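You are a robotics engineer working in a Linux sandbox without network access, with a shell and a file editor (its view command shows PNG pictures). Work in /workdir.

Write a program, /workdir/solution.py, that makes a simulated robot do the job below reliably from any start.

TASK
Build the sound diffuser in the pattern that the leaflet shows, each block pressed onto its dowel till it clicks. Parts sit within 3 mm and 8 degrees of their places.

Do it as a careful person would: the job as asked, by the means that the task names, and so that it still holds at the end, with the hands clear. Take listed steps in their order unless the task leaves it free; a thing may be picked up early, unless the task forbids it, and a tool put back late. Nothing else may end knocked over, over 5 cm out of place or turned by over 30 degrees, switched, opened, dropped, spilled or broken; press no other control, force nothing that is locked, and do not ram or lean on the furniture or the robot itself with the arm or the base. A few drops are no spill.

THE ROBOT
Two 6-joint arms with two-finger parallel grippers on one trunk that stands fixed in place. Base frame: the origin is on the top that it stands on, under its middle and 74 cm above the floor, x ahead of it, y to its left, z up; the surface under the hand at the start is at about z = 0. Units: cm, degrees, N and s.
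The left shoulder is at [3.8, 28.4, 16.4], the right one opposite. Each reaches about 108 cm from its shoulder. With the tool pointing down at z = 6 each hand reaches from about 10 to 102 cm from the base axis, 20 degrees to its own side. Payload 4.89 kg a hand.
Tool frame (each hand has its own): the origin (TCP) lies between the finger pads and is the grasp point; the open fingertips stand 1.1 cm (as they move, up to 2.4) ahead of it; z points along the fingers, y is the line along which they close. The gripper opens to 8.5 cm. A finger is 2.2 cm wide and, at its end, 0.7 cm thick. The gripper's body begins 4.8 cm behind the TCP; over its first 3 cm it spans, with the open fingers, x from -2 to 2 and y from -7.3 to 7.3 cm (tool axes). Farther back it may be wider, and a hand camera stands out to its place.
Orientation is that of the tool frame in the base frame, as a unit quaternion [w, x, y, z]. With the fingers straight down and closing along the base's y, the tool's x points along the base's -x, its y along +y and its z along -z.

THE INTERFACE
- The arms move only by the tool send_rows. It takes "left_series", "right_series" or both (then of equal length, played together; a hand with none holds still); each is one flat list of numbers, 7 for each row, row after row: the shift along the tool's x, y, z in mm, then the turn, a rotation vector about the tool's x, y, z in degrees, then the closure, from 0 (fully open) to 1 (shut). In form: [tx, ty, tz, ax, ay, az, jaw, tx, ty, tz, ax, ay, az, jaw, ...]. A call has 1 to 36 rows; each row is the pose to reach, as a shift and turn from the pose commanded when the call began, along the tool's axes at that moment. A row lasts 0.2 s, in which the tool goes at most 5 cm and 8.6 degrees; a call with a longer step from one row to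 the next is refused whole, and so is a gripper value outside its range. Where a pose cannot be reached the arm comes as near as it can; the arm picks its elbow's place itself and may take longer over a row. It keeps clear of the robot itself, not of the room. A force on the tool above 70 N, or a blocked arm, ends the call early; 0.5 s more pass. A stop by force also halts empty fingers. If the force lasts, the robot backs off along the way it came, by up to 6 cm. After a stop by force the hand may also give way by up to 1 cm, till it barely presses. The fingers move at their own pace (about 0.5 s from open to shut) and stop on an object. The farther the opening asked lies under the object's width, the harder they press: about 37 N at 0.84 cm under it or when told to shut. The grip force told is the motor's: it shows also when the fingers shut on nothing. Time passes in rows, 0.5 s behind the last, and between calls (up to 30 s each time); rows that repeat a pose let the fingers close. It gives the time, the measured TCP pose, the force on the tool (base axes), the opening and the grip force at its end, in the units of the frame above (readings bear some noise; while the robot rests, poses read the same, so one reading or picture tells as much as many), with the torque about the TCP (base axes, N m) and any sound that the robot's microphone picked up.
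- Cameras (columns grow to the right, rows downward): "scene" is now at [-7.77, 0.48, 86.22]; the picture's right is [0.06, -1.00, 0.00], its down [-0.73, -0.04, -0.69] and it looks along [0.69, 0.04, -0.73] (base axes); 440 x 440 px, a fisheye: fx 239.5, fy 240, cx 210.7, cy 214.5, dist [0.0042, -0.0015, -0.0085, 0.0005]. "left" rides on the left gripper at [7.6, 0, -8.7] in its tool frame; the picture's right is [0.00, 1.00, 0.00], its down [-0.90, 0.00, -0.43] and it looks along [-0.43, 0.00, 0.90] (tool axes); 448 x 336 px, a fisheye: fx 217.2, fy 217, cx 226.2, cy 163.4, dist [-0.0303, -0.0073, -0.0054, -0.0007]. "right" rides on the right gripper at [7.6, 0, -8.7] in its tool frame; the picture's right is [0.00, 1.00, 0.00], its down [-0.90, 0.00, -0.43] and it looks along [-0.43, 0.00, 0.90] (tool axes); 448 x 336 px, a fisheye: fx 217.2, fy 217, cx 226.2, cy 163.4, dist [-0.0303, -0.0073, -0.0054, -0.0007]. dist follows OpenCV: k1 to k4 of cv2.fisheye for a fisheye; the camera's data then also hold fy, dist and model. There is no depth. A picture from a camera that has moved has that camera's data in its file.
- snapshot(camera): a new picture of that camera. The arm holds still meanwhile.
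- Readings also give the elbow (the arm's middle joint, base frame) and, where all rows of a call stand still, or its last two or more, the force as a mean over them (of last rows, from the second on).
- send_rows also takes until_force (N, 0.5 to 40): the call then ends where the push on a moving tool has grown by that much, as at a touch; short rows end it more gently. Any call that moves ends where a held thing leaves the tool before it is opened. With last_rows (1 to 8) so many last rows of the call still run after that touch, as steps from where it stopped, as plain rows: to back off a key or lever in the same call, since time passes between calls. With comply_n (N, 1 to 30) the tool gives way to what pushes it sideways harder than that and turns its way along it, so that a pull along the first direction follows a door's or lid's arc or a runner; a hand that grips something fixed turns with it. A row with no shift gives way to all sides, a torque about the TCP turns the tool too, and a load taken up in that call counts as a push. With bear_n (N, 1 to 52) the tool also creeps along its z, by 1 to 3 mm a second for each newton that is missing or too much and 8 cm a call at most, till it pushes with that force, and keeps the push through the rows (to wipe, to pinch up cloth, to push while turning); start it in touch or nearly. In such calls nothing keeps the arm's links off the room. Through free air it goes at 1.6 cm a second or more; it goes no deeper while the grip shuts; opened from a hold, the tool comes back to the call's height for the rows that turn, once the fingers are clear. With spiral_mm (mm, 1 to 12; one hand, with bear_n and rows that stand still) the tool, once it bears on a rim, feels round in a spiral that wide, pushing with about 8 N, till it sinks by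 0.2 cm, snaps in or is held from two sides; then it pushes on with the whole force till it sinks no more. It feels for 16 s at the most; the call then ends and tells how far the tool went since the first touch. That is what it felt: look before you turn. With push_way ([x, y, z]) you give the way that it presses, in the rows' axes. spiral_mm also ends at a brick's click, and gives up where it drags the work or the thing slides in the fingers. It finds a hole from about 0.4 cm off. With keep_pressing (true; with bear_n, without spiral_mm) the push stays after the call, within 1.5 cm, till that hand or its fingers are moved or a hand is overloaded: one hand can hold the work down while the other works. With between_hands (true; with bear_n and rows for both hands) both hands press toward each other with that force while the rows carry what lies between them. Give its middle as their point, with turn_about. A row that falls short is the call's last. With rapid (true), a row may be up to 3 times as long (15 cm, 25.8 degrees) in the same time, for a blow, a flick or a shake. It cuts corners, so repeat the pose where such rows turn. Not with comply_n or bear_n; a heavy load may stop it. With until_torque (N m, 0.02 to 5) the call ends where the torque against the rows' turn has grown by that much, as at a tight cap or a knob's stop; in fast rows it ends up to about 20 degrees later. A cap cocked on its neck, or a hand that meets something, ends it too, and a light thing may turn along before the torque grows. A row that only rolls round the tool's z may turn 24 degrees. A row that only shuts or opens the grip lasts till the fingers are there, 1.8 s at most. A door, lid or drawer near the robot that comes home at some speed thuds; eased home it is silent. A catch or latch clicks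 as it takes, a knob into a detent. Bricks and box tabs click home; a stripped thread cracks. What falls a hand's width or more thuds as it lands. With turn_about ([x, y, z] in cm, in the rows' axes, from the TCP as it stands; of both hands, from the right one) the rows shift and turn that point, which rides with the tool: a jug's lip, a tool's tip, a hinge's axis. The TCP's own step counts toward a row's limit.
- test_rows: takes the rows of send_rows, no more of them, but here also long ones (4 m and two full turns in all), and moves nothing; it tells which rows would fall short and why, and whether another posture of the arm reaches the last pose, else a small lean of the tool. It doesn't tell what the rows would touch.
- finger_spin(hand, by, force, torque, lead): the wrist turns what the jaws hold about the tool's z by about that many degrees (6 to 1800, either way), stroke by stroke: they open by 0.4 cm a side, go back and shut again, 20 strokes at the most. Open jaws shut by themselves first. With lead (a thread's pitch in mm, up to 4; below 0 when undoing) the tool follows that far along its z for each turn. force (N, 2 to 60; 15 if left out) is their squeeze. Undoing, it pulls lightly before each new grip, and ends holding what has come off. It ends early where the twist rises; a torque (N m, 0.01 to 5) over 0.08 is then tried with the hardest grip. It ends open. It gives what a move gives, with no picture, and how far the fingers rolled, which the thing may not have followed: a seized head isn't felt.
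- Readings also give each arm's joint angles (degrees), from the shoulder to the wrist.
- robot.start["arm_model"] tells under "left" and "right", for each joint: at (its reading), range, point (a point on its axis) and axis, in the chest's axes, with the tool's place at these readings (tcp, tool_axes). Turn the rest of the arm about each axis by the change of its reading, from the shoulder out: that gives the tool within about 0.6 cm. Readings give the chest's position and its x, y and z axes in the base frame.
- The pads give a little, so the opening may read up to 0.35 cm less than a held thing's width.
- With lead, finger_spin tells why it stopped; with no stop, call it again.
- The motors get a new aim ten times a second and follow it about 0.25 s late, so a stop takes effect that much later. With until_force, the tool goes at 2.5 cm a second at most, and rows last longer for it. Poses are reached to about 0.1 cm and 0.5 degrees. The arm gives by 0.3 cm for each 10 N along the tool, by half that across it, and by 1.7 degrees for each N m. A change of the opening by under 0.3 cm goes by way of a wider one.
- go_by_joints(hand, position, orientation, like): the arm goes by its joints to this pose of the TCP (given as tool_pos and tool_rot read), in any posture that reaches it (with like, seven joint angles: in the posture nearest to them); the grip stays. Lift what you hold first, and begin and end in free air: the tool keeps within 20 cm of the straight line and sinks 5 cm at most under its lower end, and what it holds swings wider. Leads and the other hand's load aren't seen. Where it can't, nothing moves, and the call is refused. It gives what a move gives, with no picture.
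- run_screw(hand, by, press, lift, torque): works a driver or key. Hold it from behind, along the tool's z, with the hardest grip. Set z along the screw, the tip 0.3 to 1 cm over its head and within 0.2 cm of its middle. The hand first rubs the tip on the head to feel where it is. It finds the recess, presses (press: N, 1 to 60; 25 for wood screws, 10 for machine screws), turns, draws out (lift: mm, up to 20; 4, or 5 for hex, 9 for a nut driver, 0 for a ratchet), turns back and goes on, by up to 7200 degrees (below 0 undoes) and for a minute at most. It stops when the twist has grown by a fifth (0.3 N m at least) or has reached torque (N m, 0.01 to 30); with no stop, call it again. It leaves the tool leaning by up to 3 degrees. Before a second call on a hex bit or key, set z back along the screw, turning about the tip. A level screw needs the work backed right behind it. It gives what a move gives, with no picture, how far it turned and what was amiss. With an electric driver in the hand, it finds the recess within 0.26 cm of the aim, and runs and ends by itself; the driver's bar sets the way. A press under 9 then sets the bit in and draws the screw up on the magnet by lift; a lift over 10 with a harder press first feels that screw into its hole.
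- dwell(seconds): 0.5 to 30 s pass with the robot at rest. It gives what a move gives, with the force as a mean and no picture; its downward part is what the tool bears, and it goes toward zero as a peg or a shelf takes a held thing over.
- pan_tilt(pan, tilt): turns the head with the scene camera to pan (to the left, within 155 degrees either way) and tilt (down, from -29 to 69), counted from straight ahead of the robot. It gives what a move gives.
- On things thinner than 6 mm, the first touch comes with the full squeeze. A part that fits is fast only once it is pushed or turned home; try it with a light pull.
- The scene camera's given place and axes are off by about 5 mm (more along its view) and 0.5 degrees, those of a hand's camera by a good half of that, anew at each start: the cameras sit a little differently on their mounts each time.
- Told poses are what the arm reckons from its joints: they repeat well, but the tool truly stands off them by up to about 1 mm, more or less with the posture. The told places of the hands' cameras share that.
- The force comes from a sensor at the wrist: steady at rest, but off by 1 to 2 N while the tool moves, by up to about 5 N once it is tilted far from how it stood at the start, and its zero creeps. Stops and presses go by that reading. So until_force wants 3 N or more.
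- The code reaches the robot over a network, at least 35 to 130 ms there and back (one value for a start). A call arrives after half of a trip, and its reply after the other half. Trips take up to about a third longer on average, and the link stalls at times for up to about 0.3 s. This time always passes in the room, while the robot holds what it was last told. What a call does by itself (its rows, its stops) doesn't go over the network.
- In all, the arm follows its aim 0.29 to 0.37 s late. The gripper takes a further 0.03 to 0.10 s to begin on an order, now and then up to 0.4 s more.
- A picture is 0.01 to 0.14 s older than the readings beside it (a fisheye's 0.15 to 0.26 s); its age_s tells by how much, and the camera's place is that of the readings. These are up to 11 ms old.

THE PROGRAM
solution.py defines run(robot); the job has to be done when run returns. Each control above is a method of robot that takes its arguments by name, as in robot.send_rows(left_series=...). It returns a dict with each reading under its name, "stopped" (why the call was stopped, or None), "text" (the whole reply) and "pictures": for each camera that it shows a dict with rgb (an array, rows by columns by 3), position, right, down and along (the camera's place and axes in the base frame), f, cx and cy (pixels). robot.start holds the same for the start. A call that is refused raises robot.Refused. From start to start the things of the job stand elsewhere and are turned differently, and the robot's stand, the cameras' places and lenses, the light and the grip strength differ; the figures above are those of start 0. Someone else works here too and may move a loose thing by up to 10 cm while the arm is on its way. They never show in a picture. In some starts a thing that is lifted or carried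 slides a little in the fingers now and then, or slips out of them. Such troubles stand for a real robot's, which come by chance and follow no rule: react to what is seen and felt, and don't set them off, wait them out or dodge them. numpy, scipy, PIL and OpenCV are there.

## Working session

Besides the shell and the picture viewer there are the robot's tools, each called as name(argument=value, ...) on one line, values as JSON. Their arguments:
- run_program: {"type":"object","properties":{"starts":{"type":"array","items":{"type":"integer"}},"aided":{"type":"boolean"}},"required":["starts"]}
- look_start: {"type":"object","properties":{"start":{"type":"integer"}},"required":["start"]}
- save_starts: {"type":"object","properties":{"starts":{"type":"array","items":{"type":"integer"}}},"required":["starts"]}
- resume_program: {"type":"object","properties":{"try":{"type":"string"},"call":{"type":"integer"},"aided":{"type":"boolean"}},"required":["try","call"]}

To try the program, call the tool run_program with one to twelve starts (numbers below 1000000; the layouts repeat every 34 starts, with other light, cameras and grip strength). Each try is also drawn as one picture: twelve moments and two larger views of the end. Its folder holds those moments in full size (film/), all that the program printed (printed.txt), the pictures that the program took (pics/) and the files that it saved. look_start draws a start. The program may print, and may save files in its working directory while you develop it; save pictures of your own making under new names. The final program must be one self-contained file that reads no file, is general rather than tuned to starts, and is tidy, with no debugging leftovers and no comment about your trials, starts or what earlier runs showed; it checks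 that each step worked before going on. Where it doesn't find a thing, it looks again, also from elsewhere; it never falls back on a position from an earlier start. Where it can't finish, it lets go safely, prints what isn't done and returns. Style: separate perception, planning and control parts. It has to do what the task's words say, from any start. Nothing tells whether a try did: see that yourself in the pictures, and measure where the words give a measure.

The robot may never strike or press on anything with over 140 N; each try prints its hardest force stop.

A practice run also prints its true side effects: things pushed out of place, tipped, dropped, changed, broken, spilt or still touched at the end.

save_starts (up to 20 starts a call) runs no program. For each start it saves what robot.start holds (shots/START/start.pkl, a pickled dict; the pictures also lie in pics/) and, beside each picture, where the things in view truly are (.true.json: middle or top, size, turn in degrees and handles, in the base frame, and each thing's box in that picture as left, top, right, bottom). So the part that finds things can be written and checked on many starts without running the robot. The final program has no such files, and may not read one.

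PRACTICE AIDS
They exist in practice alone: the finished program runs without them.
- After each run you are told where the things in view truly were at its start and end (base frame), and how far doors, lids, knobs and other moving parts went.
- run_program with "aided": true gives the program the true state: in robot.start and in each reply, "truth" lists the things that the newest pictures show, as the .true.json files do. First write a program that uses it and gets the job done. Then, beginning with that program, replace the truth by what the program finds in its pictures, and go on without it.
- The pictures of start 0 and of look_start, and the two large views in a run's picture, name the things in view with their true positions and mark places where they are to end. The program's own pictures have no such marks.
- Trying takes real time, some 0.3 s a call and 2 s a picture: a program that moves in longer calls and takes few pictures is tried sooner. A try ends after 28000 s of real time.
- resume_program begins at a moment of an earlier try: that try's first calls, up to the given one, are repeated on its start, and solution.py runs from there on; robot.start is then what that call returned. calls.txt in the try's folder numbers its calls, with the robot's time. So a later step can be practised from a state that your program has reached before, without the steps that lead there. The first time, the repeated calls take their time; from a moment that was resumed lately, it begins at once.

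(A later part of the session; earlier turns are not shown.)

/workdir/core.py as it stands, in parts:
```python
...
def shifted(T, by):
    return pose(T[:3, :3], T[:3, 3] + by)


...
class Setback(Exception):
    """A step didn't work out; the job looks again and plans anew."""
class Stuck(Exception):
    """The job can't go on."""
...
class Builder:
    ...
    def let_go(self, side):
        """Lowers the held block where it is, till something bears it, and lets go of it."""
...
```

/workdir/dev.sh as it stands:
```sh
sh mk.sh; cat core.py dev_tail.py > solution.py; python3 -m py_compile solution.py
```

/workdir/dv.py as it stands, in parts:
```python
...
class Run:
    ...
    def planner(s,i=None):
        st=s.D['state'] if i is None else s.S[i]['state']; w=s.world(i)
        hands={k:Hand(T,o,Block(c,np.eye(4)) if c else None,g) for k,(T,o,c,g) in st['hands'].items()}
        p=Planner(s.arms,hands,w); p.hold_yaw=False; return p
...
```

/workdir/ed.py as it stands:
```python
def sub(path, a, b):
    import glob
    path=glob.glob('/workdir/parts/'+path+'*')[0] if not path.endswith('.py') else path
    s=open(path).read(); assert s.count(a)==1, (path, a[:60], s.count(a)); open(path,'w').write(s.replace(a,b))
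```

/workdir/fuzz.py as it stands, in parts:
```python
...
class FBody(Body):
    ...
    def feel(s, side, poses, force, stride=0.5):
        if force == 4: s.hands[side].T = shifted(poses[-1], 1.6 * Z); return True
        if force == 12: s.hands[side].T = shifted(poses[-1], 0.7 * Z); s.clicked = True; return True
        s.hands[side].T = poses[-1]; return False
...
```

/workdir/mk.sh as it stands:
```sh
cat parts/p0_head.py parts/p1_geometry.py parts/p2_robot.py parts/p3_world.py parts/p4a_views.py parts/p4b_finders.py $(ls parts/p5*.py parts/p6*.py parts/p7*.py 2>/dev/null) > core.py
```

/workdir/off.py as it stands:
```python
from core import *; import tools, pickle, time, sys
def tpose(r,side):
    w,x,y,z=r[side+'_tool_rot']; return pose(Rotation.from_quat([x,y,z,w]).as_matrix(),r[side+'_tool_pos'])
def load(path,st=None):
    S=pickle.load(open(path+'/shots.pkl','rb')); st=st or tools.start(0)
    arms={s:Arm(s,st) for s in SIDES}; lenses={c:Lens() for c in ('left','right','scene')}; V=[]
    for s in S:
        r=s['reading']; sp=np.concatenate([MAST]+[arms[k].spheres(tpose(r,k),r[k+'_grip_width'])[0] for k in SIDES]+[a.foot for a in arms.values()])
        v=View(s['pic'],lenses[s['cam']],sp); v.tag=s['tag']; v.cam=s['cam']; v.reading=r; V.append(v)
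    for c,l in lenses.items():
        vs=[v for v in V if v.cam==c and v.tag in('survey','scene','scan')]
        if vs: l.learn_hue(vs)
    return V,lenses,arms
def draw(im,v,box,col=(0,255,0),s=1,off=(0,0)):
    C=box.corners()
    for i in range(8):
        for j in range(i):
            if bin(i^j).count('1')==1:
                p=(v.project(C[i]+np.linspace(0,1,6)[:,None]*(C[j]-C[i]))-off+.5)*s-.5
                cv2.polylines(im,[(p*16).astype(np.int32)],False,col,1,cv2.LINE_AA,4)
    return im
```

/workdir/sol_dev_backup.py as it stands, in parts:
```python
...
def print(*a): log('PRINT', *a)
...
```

```bash
cd /workdir && cat > e4.py <<'EOF'
from ed import sub
sub('p7', '''            if not move:
                raise Stuck("there is no room to put a block down")
''', '''            if not move:
                self.let_go(side)
                raise Setback("there was no way to a free spot")
''')
sub('p7', '''        body.feel(side, [shifted(hand.T, -hand.T[2, 3] * Z)], 4)
        hand.block = None
''', '''        body.feel(side, [shifted(hand.T, -hand.T[2, 3] * Z)], 4)
        self.planner.failures += [(side, hand.T)] * 2
        self.scout.lost_near.append(hand.T[:3, 3])
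        hand.block = None
''')
sub('p7', '''            except (Setback, Stuck) as trouble:
                print("While''', '''            except Setback as trouble:
                print("While''')
EOF
python3 e4.py && ./dev.sh; (python3 fuzz.py 0 3 > o1.txt 2>&1 &) ; sleep 1
```

```text
(no output)
```

run_program(starts=[62,63,38,39,40,42])

```text
start 62: the program ran to its end; ended at 769 s after 369 calls; force stops 0; side effects: none; picture: runs/021_start62/film.png
truly, at the start (base frame, cm): diffuser frame middle [17.1, -0.2, 1.6], turned 0.0 degrees; diffuser block middle [43.5, 16.3, 2.1], turned -42.0 degrees; diffuser block middle [48.0, -5.7, 1.5], turned -88.0 degrees; diffuser block middle [39.8, 0.3, 1.5], turned -170.0 degrees; diffuser block middle [38.2, -9.3, 2.8], turned -102.0 degrees; diffuser block middle [59.1, 38.1, 2.3], turned 54.0 degrees; diffuser block middle [53.5, -40.3, 5.1], turned -115.0 degrees; diffuser block middle [19.2, 27.2, 4.4], turned 140.0 degrees; diffuser block middle [40.4, -20.1, 3.9], turned 105.0 degrees; diffuser block middle [25.5, 45.4, 3.9], turned -94.0 degrees; diffuser block middle [22.4, -28.9, 6.4], turned -56.0 degrees; diffuser block middle [46.5, 31.9, 6.4], turned 29.0 degrees; diffuser block middle [38.4, -37.0, 6.4], turned -162.0 degrees; diffuser leaflet middle [66.0, -6.9, 13.3], turned -87.0 degrees; block board middle [37.7, -28.5, 0.6], turned -87.0 degrees; block board middle [38.5, 32.5, 0.6], turned -90.0 degrees
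truly, at the end (base frame, cm): diffuser frame middle [17.0, -0.2, 1.6], turned 0.0 degrees; diffuser block middle [14.7, -1.8, 3.5], turned -90.0 degrees; diffuser block middle [19.4, 2.9, 3.5], turned 0.0 degrees; diffuser block middle [10.0, -6.5, 3.5], turned 0.0 degrees; diffuser block middle [10.0, 2.9, 4.8], turned -90.0 degrees; diffuser block middle [19.4, -1.8, 6.0], turned 0.0 degrees; diffuser block middle [14.7, -6.5, 6.0], turned -90.0 degrees; diffuser block middle [24.1, 2.9, 6.0], turned 180.0 degrees; diffuser block middle [19.4, -6.5, 4.8], turned 90.0 degrees; diffuser block middle [24.1, -1.8, 4.8], turned -90.0 degrees; diffuser block middle [24.1, -6.5, 7.3], turned 0.0 degrees; diffuser block middle [10.0, -1.8, 7.3], turned -180.0 degrees; diffuser block middle [14.7, 2.9, 7.3], turned -90.0 degrees
truly, parts that move: film viewer take-up reel turns from 0 (shut) to 360 (open) degrees: 0 at the start, 0 to 0 on the way, 0 at the end

start 63: the program ran to its end; ended at 812 s after 422 calls; force stops 0; side effects: none; picture: runs/021_start63/film.png
truly, at the start (base frame, cm): diffuser frame middle [27.0, -3.0, 1.6], turned -90.0 degrees; diffuser block middle [16.8, 17.7, 2.6], turned -105.0 degrees; diffuser block middle [9.0, 2.4, 1.5], turned -158.0 degrees; diffuser block middle [26.6, 11.3, 2.1], turned 84.0 degrees; diffuser block middle [8.7, -21.4, 2.8], turned -35.0 degrees; diffuser block middle [18.0, 27.2, 5.1], turned 10.0 degrees; diffuser block middle [18.1, -37.0, 5.1], turned 180.0 degrees; diffuser block middle [33.7, 40.1, 5.1], turned -100.0 degrees; diffuser block middle [29.5, -36.7, 3.9], turned -45.0 degrees; diffuser block middle [38.9, -13.8, 2.3], turned -18.0 degrees; diffuser block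 middle [42.0, 21.8, 6.4], turned -91.0 degrees; diffuser block middle [29.8, -45.1, 6.4], turned -132.0 degrees; diffuser leaflet middle [56.7, 8.8, 13.3], turned -89.0 degrees; block board middle [28.5, -33.5, 0.6], turned -90.0 degrees
truly, at the end (base frame, cm): diffuser frame middle [26.8, -3.0, 1.6], turned -90.0 degrees; diffuser block middle [29.9, -5.3, 3.5], turned 180.0 degrees; diffuser block middle [20.6, 4.1, 3.5], turned 0.0 degrees; diffuser block middle [25.3, -0.6, 3.5], turned 89.0 degrees; diffuser block middle [20.5, -5.3, 4.8], turned -1.0 degrees; diffuser block middle [29.9, -10.0, 6.0], turned -90.0 degrees; diffuser block middle [25.2, -5.3, 6.0], turned 179.0 degrees; diffuser block middle [20.6, -0.6, 6.0], turned 179.0 degrees; diffuser block middle [30.0, 4.1, 4.8], turned 0.0 degrees; diffuser block middle [25.2, -10.0, 4.8], turned 0.0 degrees; diffuser block middle [20.5, -10.0, 7.3], turned 89.0 degrees; diffuser block middle [25.3, 4.1, 7.3], turned 0.0 degrees; diffuser block middle [30.0, -0.6, 7.3], turned -90.0 degrees
truly, parts that move: film viewer take-up reel turns from 0 (shut) to 360 (open) degrees: 0 at the start, 0 to 0 on the way, 0 at the end

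start 38: the program ran to its end; ended at 766 s after 382 calls; force stops 0; side effects: none; picture: runs/021_start38/film.png
truly, at the start (base frame, cm): diffuser frame middle [30.3, -8.2, 1.6], turned -169.0 degrees; diffuser block middle [35.2, 14.2, 2.6], turned 143.0 degrees; diffuser block middle [23.3, -34.6, 2.6], turned 145.0 degrees; diffuser block middle [51.9, 24.9, 2.6], turned 94.0 degrees; diffuser block middle [24.1, -45.6, 3.9], turned -32.0 degrees; diffuser block middle [16.1, 18.6, 2.3], turned 19.0 degrees; diffuser block middle [40.7, -56.7, 5.1], turned 175.0 degrees; diffuser block middle [45.4, 25.6, 5.1], turned -76.0 degrees; diffuser block middle [56.8, -41.8, 3.2], turned 99.0 degrees; diffuser block middle [48.3, 16.1, 3.9], turned 123.0 degrees; diffuser block middle [39.7, -38.8, 6.4], turned -14.0 degrees; diffuser block middle [37.3, 43.5, 2.3], turned 36.0 degrees; diffuser block middle [45.1, -65.6, 2.3], turned -119.0 degrees; block board middle [38.5, -43.5, 0.6], turned -90.0 degrees; diffuser leaflet middle [68.1, -12.3, 13.3], turned -90.0 degrees; block board middle [37.5, 22.0, 0.6], turned -94.0 degrees
truly, at the end (base frame, cm): diffuser frame middle [30.0, -8.1, 1.6], turned -170.0 degrees; diffuser block middle [32.0, -6.2, 3.5], turned 100.0 degrees; diffuser block middle [28.2, -11.6, 3.5], turned 11.0 degrees; diffuser block middle [35.8, -0.7, 3.5], turned 101.0 degrees; diffuser block middle [26.5, -2.4, 4.8], turned 100.0 degrees; diffuser block middle [27.4, -7.0, 6.0], turned -170.0 degrees; diffuser block middle [23.6, -12.5, 6.0], turned -79.0 degrees; diffuser block middle [31.2, -1.5, 6.0], turned -79.0 degrees; diffuser block middle [37.5, -9.9, 4.8], turned 100.0 degrees; diffuser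 block middle [22.8, -7.9, 4.8], turned 10.0 degrees; diffuser block middle [36.6, -5.3, 7.3], turned 11.0 degrees; diffuser block middle [21.9, -3.2, 7.3], turned 10.0 degrees; diffuser block middle [32.9, -10.8, 7.3], turned 101.0 degrees
truly, parts that move: film viewer take-up reel turns from 0 (shut) to 360 (open) degrees: 0 at the start, 0 to 0 on the way, 0 at the end; gear table second top drawer slides from 0 (shut) to 400 (open) mm: 0 at the start, 0 to 0 on the way, 0 at the end

start 39: the program ran to its end; ended at 646 s after 339 calls; force stops 0; side effects: none; picture: runs/021_start39/film.png
truly, at the start (base frame, cm): diffuser frame middle [38.1, -4.4, 1.6], turned -86.0 degrees; diffuser block middle [20.9, 18.5, 2.3], turned 125.0 degrees; diffuser block middle [38.5, -40.1, 2.6], turned 163.0 degrees; diffuser block middle [37.5, 11.7, 2.2], turned -160.0 degrees; diffuser block middle [18.7, -28.0, 2.8], turned -111.0 degrees; diffuser block middle [26.6, 32.4, 5.1], turned -47.0 degrees; diffuser block middle [56.4, -40.8, 4.0], turned -1.0 degrees; diffuser block middle [40.5, 28.3, 5.1], turned -43.0 degrees; diffuser block middle [29.0, -20.9, 3.9], turned -30.0 degrees; diffuser block middle [38.2, 36.9, 3.9], turned 147.0 degrees; diffuser block middle [22.6, -6.8, 5.3], turned -39.0 degrees; diffuser block middle [49.7, 17.9, 6.4], turned 174.0 degrees; diffuser block middle [32.6, -30.2, 6.4], turned -157.0 degrees; block board middle [38.5, -33.5, 0.6], turned -90.0 degrees; diffuser leaflet middle [65.8, -8.3, 13.3], turned -92.0 degrees; block board middle [37.7, 27.2, 0.6], turned -90.0 degrees
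truly, at the end (base frame, cm): diffuser frame middle [38.0, -4.4, 1.6], turned -86.0 degrees; diffuser block middle [36.3, -2.2, 3.5], turned 94.0 degrees; diffuser block middle [31.2, 2.1, 3.5], turned 4.0 degrees; diffuser block middle [41.3, -6.5, 3.5], turned -176.0 degrees; diffuser block middle [37.0, -11.6, 4.8], turned -86.0 degrees; diffuser block middle [41.6, -11.2, 6.0], turned -176.0 degrees; diffuser block middle [36.6, -6.9, 6.0], turned 4.0 degrees; diffuser block middle [31.6, -2.5, 6.0], turned 4.0 degrees; diffuser block middle [40.6, 2.8, 4.8], turned 4.0 degrees; diffuser block middle [31.9, -7.2, 4.8], turned 4.0 degrees; diffuser block middle [35.9, 2.5, 7.3], turned 4.0 degrees; diffuser block middle [41.0, -1.9, 7.3], turned -176.0 degrees; diffuser block middle [32.3, -11.9, 7.3], turned -86.0 degrees
truly, parts that move: film viewer take-up reel turns from 0 (shut) to 360 (open) degrees: 0 at the start, 0 to 0 on the way, 0 at the end

start 40: the program ran to its end; ended at 970 s after 490 calls; force stops 0; side effects: none; picture: runs/021_start40/film.png
truly, at the start (base frame, cm): diffuser frame middle [28.0, -3.4, 1.6], turned -164.0 degrees; diffuser block middle [30.2, 15.2, 2.6], turned -100.0 degrees; diffuser block middle [46.8, -8.0, 1.5], turned -113.0 degrees; diffuser block middle [43.1, 14.7, 2.6], turned 4.0 degrees; diffuser block middle [35.7, -21.3, 3.9], turned -178.0 degrees; diffuser block middle [26.4, 38.6, 5.1], turned 81.0 degrees; diffuser block middle [16.2, -29.6, 2.3], turned -73.0 degrees; diffuser block middle [37.1, 49.3, 2.3], turned -66.0 degrees; diffuser block middle [42.9, -29.7, 3.9], turned 41.0 degrees; diffuser block middle [51.3, 42.7, 3.6], turned 149.0 degrees; diffuser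 block middle [60.6, -31.9, 2.3], turned 1.0 degrees; diffuser block middle [27.8, 26.0, 6.4], turned 73.0 degrees; diffuser block middle [18.8, -35.3, 5.3], turned -77.0 degrees; diffuser leaflet middle [67.3, -3.1, 13.3], turned -93.0 degrees; block board middle [38.5, -33.5, 0.6], turned -90.0 degrees; block board middle [38.5, 27.5, 0.6], turned -90.0 degrees
truly, at the end (base frame, cm): diffuser frame middle [27.9, -3.3, 1.6], turned -163.0 degrees; diffuser block middle [32.9, 4.7, 3.5], turned -74.0 degrees; diffuser block middle [29.7, -1.1, 3.5], turned -74.0 degrees; diffuser block middle [26.6, -7.0, 3.5], turned -73.0 degrees; diffuser block middle [35.6, -4.3, 4.8], turned -163.0 degrees; diffuser block middle [28.4, 3.4, 6.0], turned 17.0 degrees; diffuser block middle [22.1, -8.3, 6.0], turned 17.0 degrees; diffuser block middle [25.2, -2.5, 6.0], turned 106.0 degrees; diffuser block middle [23.9, 2.1, 4.8], turned -163.0 degrees; diffuser block middle [20.7, -3.8, 4.8], turned 16.0 degrees; diffuser block middle [31.1, -5.6, 7.3], turned 107.0 degrees; diffuser block middle [34.2, 0.2, 7.3], turned 107.0 degrees; diffuser block middle [19.4, 0.7, 7.3], turned -73.0 degrees
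truly, parts that move: film viewer take-up reel turns from 0 (shut) to 360 (open) degrees: 0 at the start, 0 to 0 on the way, 0 at the end

start 42: the program ran to its end; ended at 584 s after 297 calls; force stops 0; side effects: none; picture: runs/021_start42/film.png
truly, at the start (base frame, cm): diffuser frame middle [37.8, 1.3, 1.6], turned 100.0 degrees; diffuser block middle [57.0, 40.9, 1.5], turned 5.0 degrees; diffuser block middle [27.5, -15.8, 2.6], turned -131.0 degrees; diffuser block middle [21.5, -1.1, 1.5], turned -21.0 degrees; diffuser block middle [19.1, -34.5, 2.8], turned -113.0 degrees; diffuser block middle [37.2, 30.7, 5.1], turned -150.0 degrees; diffuser block middle [20.2, -7.7, 4.0], turned 96.0 degrees; diffuser block middle [35.6, 22.3, 5.1], turned -105.0 degrees; diffuser block middle [29.8, -44.0, 3.5], turned 53.0 degrees; diffuser block middle [47.4, 45.9, 3.9], turned 20.0 degrees; diffuser block middle [48.6, -36.1, 6.4], turned -158.0 degrees; diffuser block middle [46.3, 24.2, 6.4], turned 47.0 degrees; diffuser block middle [28.9, -34.0, 6.4], turned 21.0 degrees; block board middle [38.5, -28.5, 0.6], turned -90.0 degrees; diffuser leaflet middle [66.3, -1.1, 13.3], turned -89.0 degrees; block board middle [38.5, 32.5, 0.6], turned -90.0 degrees
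truly, at the end (base frame, cm): diffuser frame middle [37.6, 1.5, 1.6], turned 100.0 degrees; diffuser block middle [39.5, -0.5, 3.5], turned -81.0 degrees; diffuser block middle [34.1, 3.3, 3.5], turned -80.0 degrees; diffuser block middle [44.9, -4.4, 3.5], turned -80.0 degrees; diffuser block middle [38.0, 8.8, 4.8], turned 100.0 degrees; diffuser block middle [44.1, 0.3, 6.0], turned -170.0 degrees; diffuser block middle [38.7, 4.1, 6.0], turned 99.0 degrees; diffuser block middle [33.3, 8.0, 6.0], turned -171.0 degrees; diffuser block middle [35.7, -5.9, 4.8], turned 100.0 degrees; diffuser block middle [43.4, 4.9, 4.8], turned 9.0 degrees; diffuser block middle [40.3, -5.2, 7.3], turned -171.0 degrees; diffuser block middle [42.6, 9.5, 7.3], turned 99.0 degrees; diffuser block middle [34.9, -1.3, 7.3], turned 99.0 degrees
truly, parts that move: film viewer take-up reel turns from 0 (shut) to 360 (open) degrees: 0 at the start, 0 to 0 on the way, 0 at the end
```

```bash
cd /workdir; ./sm 021 170 10; cat o1.txt; ls runs/021_start62
```

```text
== 021_start38
[766 p85] All twelve blocks have clicked home.
[766 p85] END placed 12 calls 299 real 872 cpu 32
== 021_start39
[448 p55] the right hand didn't arrive: stopped in row 13 (right hand): the held thing left the tool; the commanded pose is now the measured one
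[448 p55] The blue block has slipped out of the right hand.
[646 p82] All twelve blocks have clicked home.
[646 p82] END placed 12 calls 259 real 706 cpu 25
== 021_start40
[165 p35] the left hand didn't arrive: stopped in row 7 (left hand): the held thing left the tool; the commanded pose is now the measured one
[165 p35] The cream block has slipped out of the left hand.
[278 p46] LOSE cream[48.59 5.48 1.5] t0 s0.85
[278 p46] the cream block wasn't grasped
[688 p84] the left hand didn't arrive: stopped in row 4 (left hand): the held thing left the tool; the commanded pose is now the measured one
[688 p84] The blue block has slipped out of the left hand.
[970 p110] All twelve blocks have clicked home.
[970 p110] END placed 12 calls 382 real 1059 cpu 37
== 021_start42
[150 p33] LOSE blue[20.22 -7.71 4.] t0 s1.01
[584 p69] All twelve blocks have clicked home.
[584 p69] END placed 12 calls 230 real 676 cpu 22
== 021_start62
[328 p46] LOSE orange[40.76 -20.85 4.62] t86 s0.93
[328 p46] the orange block isn't where it was
[651 p73] the right hand didn't arrive: stopped in row 16 (right hand): the held thing left the tool; the commanded pose is now the measured one
[651 p73] The black block has slipped out of the right hand.
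[769 p87] All twelve blocks have clicked home.
[769 p87] END placed 12 calls 284 real 868 cpu 27
== 021_start63
[198 p38] the left hand didn't arrive: stopped in row 10 (left hand): the held thing left the tool; the commanded pose is now the measured one
[198 p38] The cream block has slipped out of the left hand.
[451 p61] the left hand didn't arrive: stopped in row 7 (left hand): the held thing left the tool; the commanded pose is now the measured one
[451 p61] The orange block has slipped out of the left hand.
[812 p96] All twelve blocks have clicked home.
[812 p96] END placed 12 calls 328 real 952 cpu 33
018_start2 2 placed 5 takes 9 drops 0 setbacks 0 cpu 19 no orange block can be found or reached orange[ 16. -59.   2.]t1
017_start7 2 placed 12 takes 45 drops 6 setbacks 0 cpu 32 
014_start12 1 placed 12 takes 35 drops 7 setbacks 2 cpu 48 
013_start16 2 placed 12 takes 37 drops 6 setbacks 0 cpu 28 
101 of 102 mean takes 16.9 cpu 12.0
calls.txt
dev.pkl
film
film.png
log.txt
pics
printed.txt
solution.py
```

View /workdir/runs/021_start62/film.png

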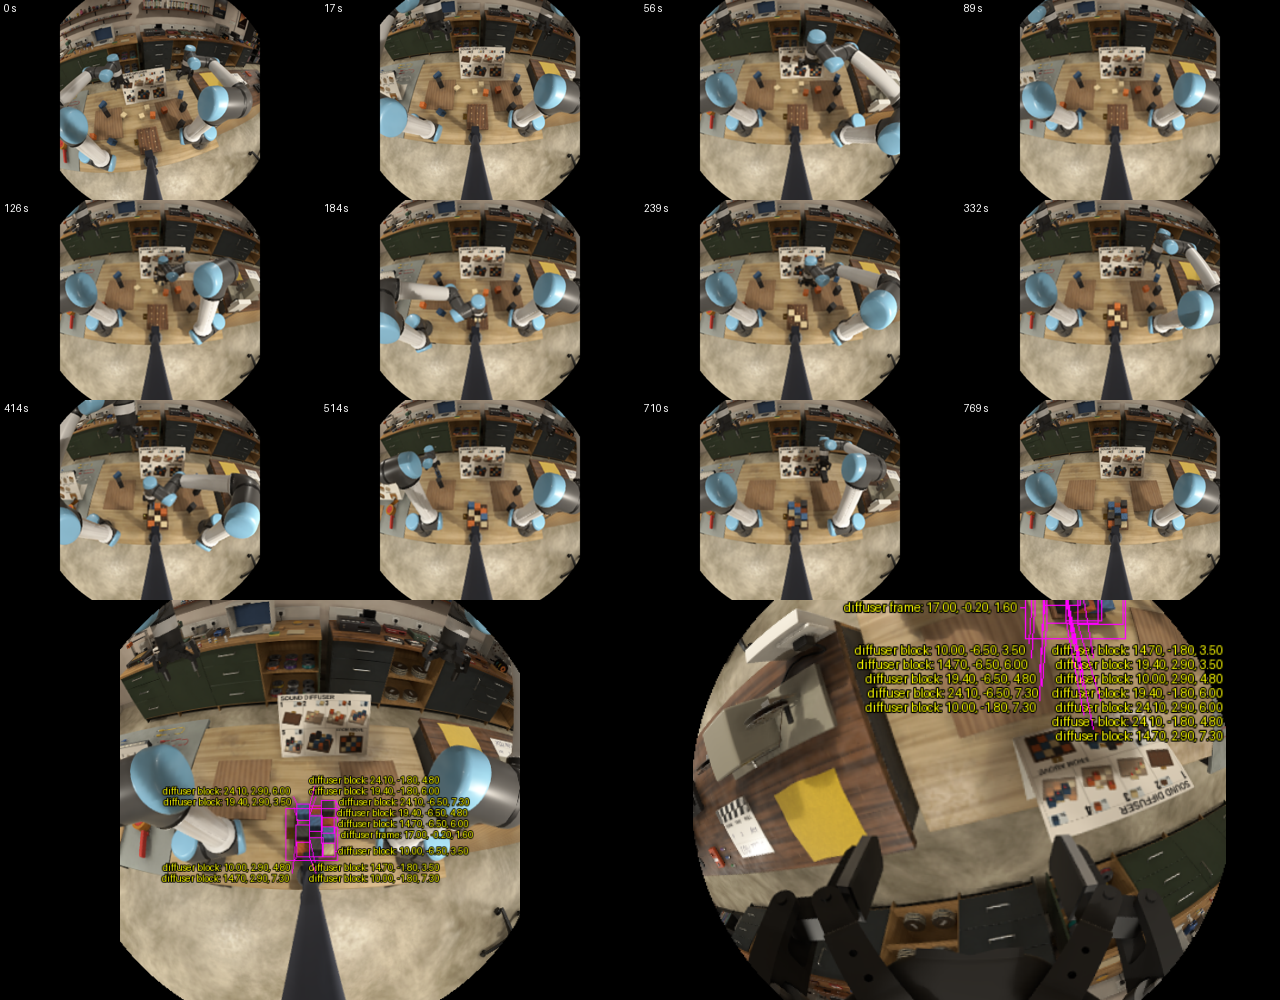

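```bash
cd /workdir && ./lg 021_start62 | grep -A13 survey | cut -c1-140; ./tl 021_start62 300 370; echo; ./tl 021_start40 160 330; echo; ./tl 021_start42 140 185
```

```text
[108 p29] survey ((-58.5), (58.5)) [17.12 -1.79] 0.2 aoabecubabecubaoecubaoab [([-0.13, 0.31, 0.12]), ([-0.22, -0.08, -0.17]), ([0., 0., 0.]
 orange[38.36 -9.32 2.75] t0 s0.94
 orange[40.58 -20.11 3.85] t0 s0.93
 orange[25.55 45.41 3.85] t0 s0.93
 blue[59.24 38.19 2.25] t90 s0.96
 blue[19.26 27.18 4.42] t13 s0.87
 blue[53.68 -40.31 5.1] t0 s0.70
 black[46.55 31.91 6.35] t0 s1.02
 black[22.5 -28.92 6.35] t0 s0.90
 black[38.59 -37.05 6.35] t0 s0.89
 cream[48.16 -5.69 1.5] t0 s0.90
 cream[43.61 16.31 2.22] t13 s0.87
 cream[39.98 0.28 1.5] t0 s0.81
[108 p29] pick ('right', 'cream[48.16 -5.69 1.5] t0 s0.90', 7.4, 'tilt', 0, 'pitch', 0) 0.6s
[314 p45] send l 12 p [24.46, -1.72, 6.91] F [-0.2, -1.5, 0.9] w 4.48 15 (left hand): F by as snap
[314 p45] ERR l orange [0.02 -0.05 -0.16] spirals 0 pitch 15
[320 p45] PLACED (1, 3) orange 5
[320 p45] pick (right, orange[40.76 -20.85 4.62] t86 s0.93, 7.4, tilt, 41, pitch, 45) 0.1s
[328 p46] look_at [39.98 -17.6 4.36] 19 1 of 1
[328 p46] LOSE orange[40.76 -20.85 4.62] t86 s0.93
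[328 p46] PRINT Trying again: the orange block isnt where it was
[342 p49] look_at [40.76 -20.85 3.] 36 3 of 3
[342 p49] add [40.76 -20.85 3.] {}
[342 p49] pick (right, orange[41.81 -27.55 3.85] t0 s1.06, 7.4, tilt, 0, pitch, 0) 0.2s
[346 p50] hole orange 1 0.044 t 0
[346 p50] tracked orange[41.8 -27.52 3.85] t0 s1.06 True 4
[346 p50] pick (right, orange[41.8 -27.52 3.85] t0 s1.06, 7.4, tilt, 0, pitch, 0) 0.2s

[165 p35] PRINT The cream block has slipped out of the left hand.
[186 p38] look_at [37.61 6.22 3.] 36 3 of 3
[186 p38] add [37.61 6.22 3.] {}
[186 p38] pick (right, cream[46.88 -8.03 1.5] t0 s0.83, 7.4, tilt, 0, pitch, 0) 0.5s
[192 p39] hole cream 1 0.001 t 0
[192 p39] tracked cream[46.87 -8.08 1.5] t0 s0.83 True 8
[192 p39] pick (right, cream[46.87 -8.08 1.5] t0 s0.83, 7.4, tilt, 0, pitch, 0) 0.5s
[215 p41] send r 12 p [29.92, -1.16, 5.32] F [-1.0, -0.3, 1.2] w 4.48 16 (right hand): F by a snap
[215 p41] ERR r cream [-0.02 -0.01 -0.03] spirals 0 pitch 0
[221 p41] PLACED (1, 1) cream 2
[221 p41] pick (right, cream[41.4 6.95 2.25] t90 s0.85, 7.4, tilt, 32, pitch, 58) 0.1s
[224 p42] look_at [39.6 8.04 2.25] 19 1 of 1
[224 p42] hole cream 1 0.428 t 90
[224 p42] tracked cream[41.38 6.98 2.25] t90 s0.85 True 4
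[224 p42] pick (left, cream[41.38 6.98 2.25] t90 s0.85, 7.4, tilt, 45, pitch, 45) 0.1s
[233 p43] tracked cream[41.37 7.01 2.25] t90 s0.85 True 5
[233 p43] pick (left, cream[41.37 7.01 2.25] t90 s0.85, 7.4, tilt, 45, pitch, 45) 0.1s
[244 p44] set_down (([48.54, 6.38, 2.59]), 45) 0.2s
[250 p45] set_down (([48.5 , 6.4 , 2.59]), 45) 0.2s
[256 p45] send l 4 p [48.55, 6.33, 2.52] F [-1.1, -5.4, 1.9] w 4.52 16 (left hand): F by as None
[261 p45] pick (left, cream[48.55 5.43 1.5] t0 s0.85, 7.4, tilt, 0, pitch, 0) 0.4s
[265 p46] hole cream 1 0.018 t 0
[265 p46] tracked cream[48.59 5.48 1.5] t0 s0.85 True 1
[265 p46] pick (left, cream[48.59 5.48 1.5] t0 s0.85, 7.4, tilt, 0, pitch, 0) 0.3s
[278 p46] LOSE cream[48.59 5.48 1.5] t0 s0.85
[278 p46] PRINT Trying again: the cream block wasnt grasped
[290 p49] look_at [48.59 5.48 3.] 36 3 of 3
[290 p49] add [48.59 5.48 3.] {}
[290 p49] pick (left, cream[41. 8.54 1.5] t0 s0.87, 7.4, tilt, 0, pitch, 0) 0.3s
[296 p50] hole cream 1 0.021 t 0
[296 p50] tracked cream[41.02 8.52 1.5] t0 s0.87 True 4
[296 p50] pick (left, cream[41.02 8.52 1.5] t0 s0.87, 7.4, tilt, 0, pitch, 0) 0.4s
[319 p52] send l 12 p [26.75, -7.03, 6.9] F [0.0, 0.6, 1.2] w 4.48 10 (left hand): F by as None
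[322 p52] ERR l cream [0.01 -0.07 -0.05] spirals 1 pitch 0
[327 p52] PLACED (0, 2) cream 3
[327 p52] pick (right, orange[35.79 -21.3 3.85] t0 s0.96, 7.4, tilt, 0, pitch, 0) 0.3s

[150 p33] LOSE blue[20.22 -7.71 4.] t0 s1.01
[150 p33] hole cream 1 0.013 t 0
[150 p33] tracked cream[21.51 -1.03 1.5] t0 s0.87 True 8
[167 p36] look_at [20.22 -7.71 3.] 36 3 of 3
[167 p36] add [20.22 -7.71 3.] {}
[167 p36] pick (right, cream[21.51 -1.03 1.5] t0 s0.87, 7.4, tilt, 0, pitch, 0) 0.4s
[170 p37] hole cream 1 -0.0 t 0
[170 p37] tracked cream[21.52 -1.03 1.5] t0 s0.87 True 9
[170 p37] pick (right, cream[21.52 -1.03 1.5] t0 s0.87, 7.4, tilt, 0, pitch, 0) 0.4s
```

```bash
cd /workdir && ./tl 021_start62 108 315 | grep -E "orange" | head -20; python3 dv.py 021_start62 b 38 39 40 41 42 45; ./tl 021_start42 167 420 | grep -E "blue" | head -5
```

```text
[235 p38] pick (right, orange[38.36 -9.32 2.75] t0 s0.94, 7.4, tilt, 0, pitch, 0) 0.4s
[238 p39] hole orange 1 0.028 t 0
[238 p39] tracked orange[38.4 -9.31 2.75] t0 s0.94 True 8
[238 p39] pick (right, orange[38.4 -9.31 2.75] t0 s0.94, 7.4, tilt, 0, pitch, 0) 0.3s
[268 p41] ERR r orange [-0.01 0.05 0.05] spirals 1 pitch 0
[274 p41] PLACED (0, 0) orange 4
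[274 p41] pick (right, orange[40.58 -20.11 3.85] t0 s0.93, 7.4, tilt, 0, pitch, 0) 0.3s
[278 p42] tracked orange[40.76 -20.85 4.62] t86 s0.93 False 8
[278 p42] pick (left, orange[25.55 45.41 3.85] t0 s0.93, 7.4, tilt, 15, pitch, 15) 0.2s
[278 p42] pick (left, orange[25.55 45.41 3.85] t0 s0.93, 7.4, tilt, 15, pitch, 15) 0.2s
[288 p43] hole orange 1 0.075 t 0
[288 p43] tracked orange[25.53 45.37 3.85] t0 s0.93 True 8
[288 p43] pick (left, orange[25.53 45.37 3.85] t0 s0.93, 7.4, tilt, 15, pitch, 15) 0.2s
[314 p45] ERR l orange [0.02 -0.05 -0.16] spirals 0 pitch 15
[362 p51] pick (left, blue[37.22 30.69 5.1] t0 s1.04, 7.4, tilt, 0, pitch, 0) 0.4s
[367 p52] hole blue 1 0.052 t 0
[367 p52] tracked blue[37.26 30.72 5.1] t0 s1.04 True 8
[367 p52] pick (left, blue[37.26 30.72 5.1] t0 s1.04, 7.4, tilt, 0, pitch, 0) 0.3s
[392 p54] ERR l blue [0.05 -0.09 -0.05] spirals 0 pitch 1
```

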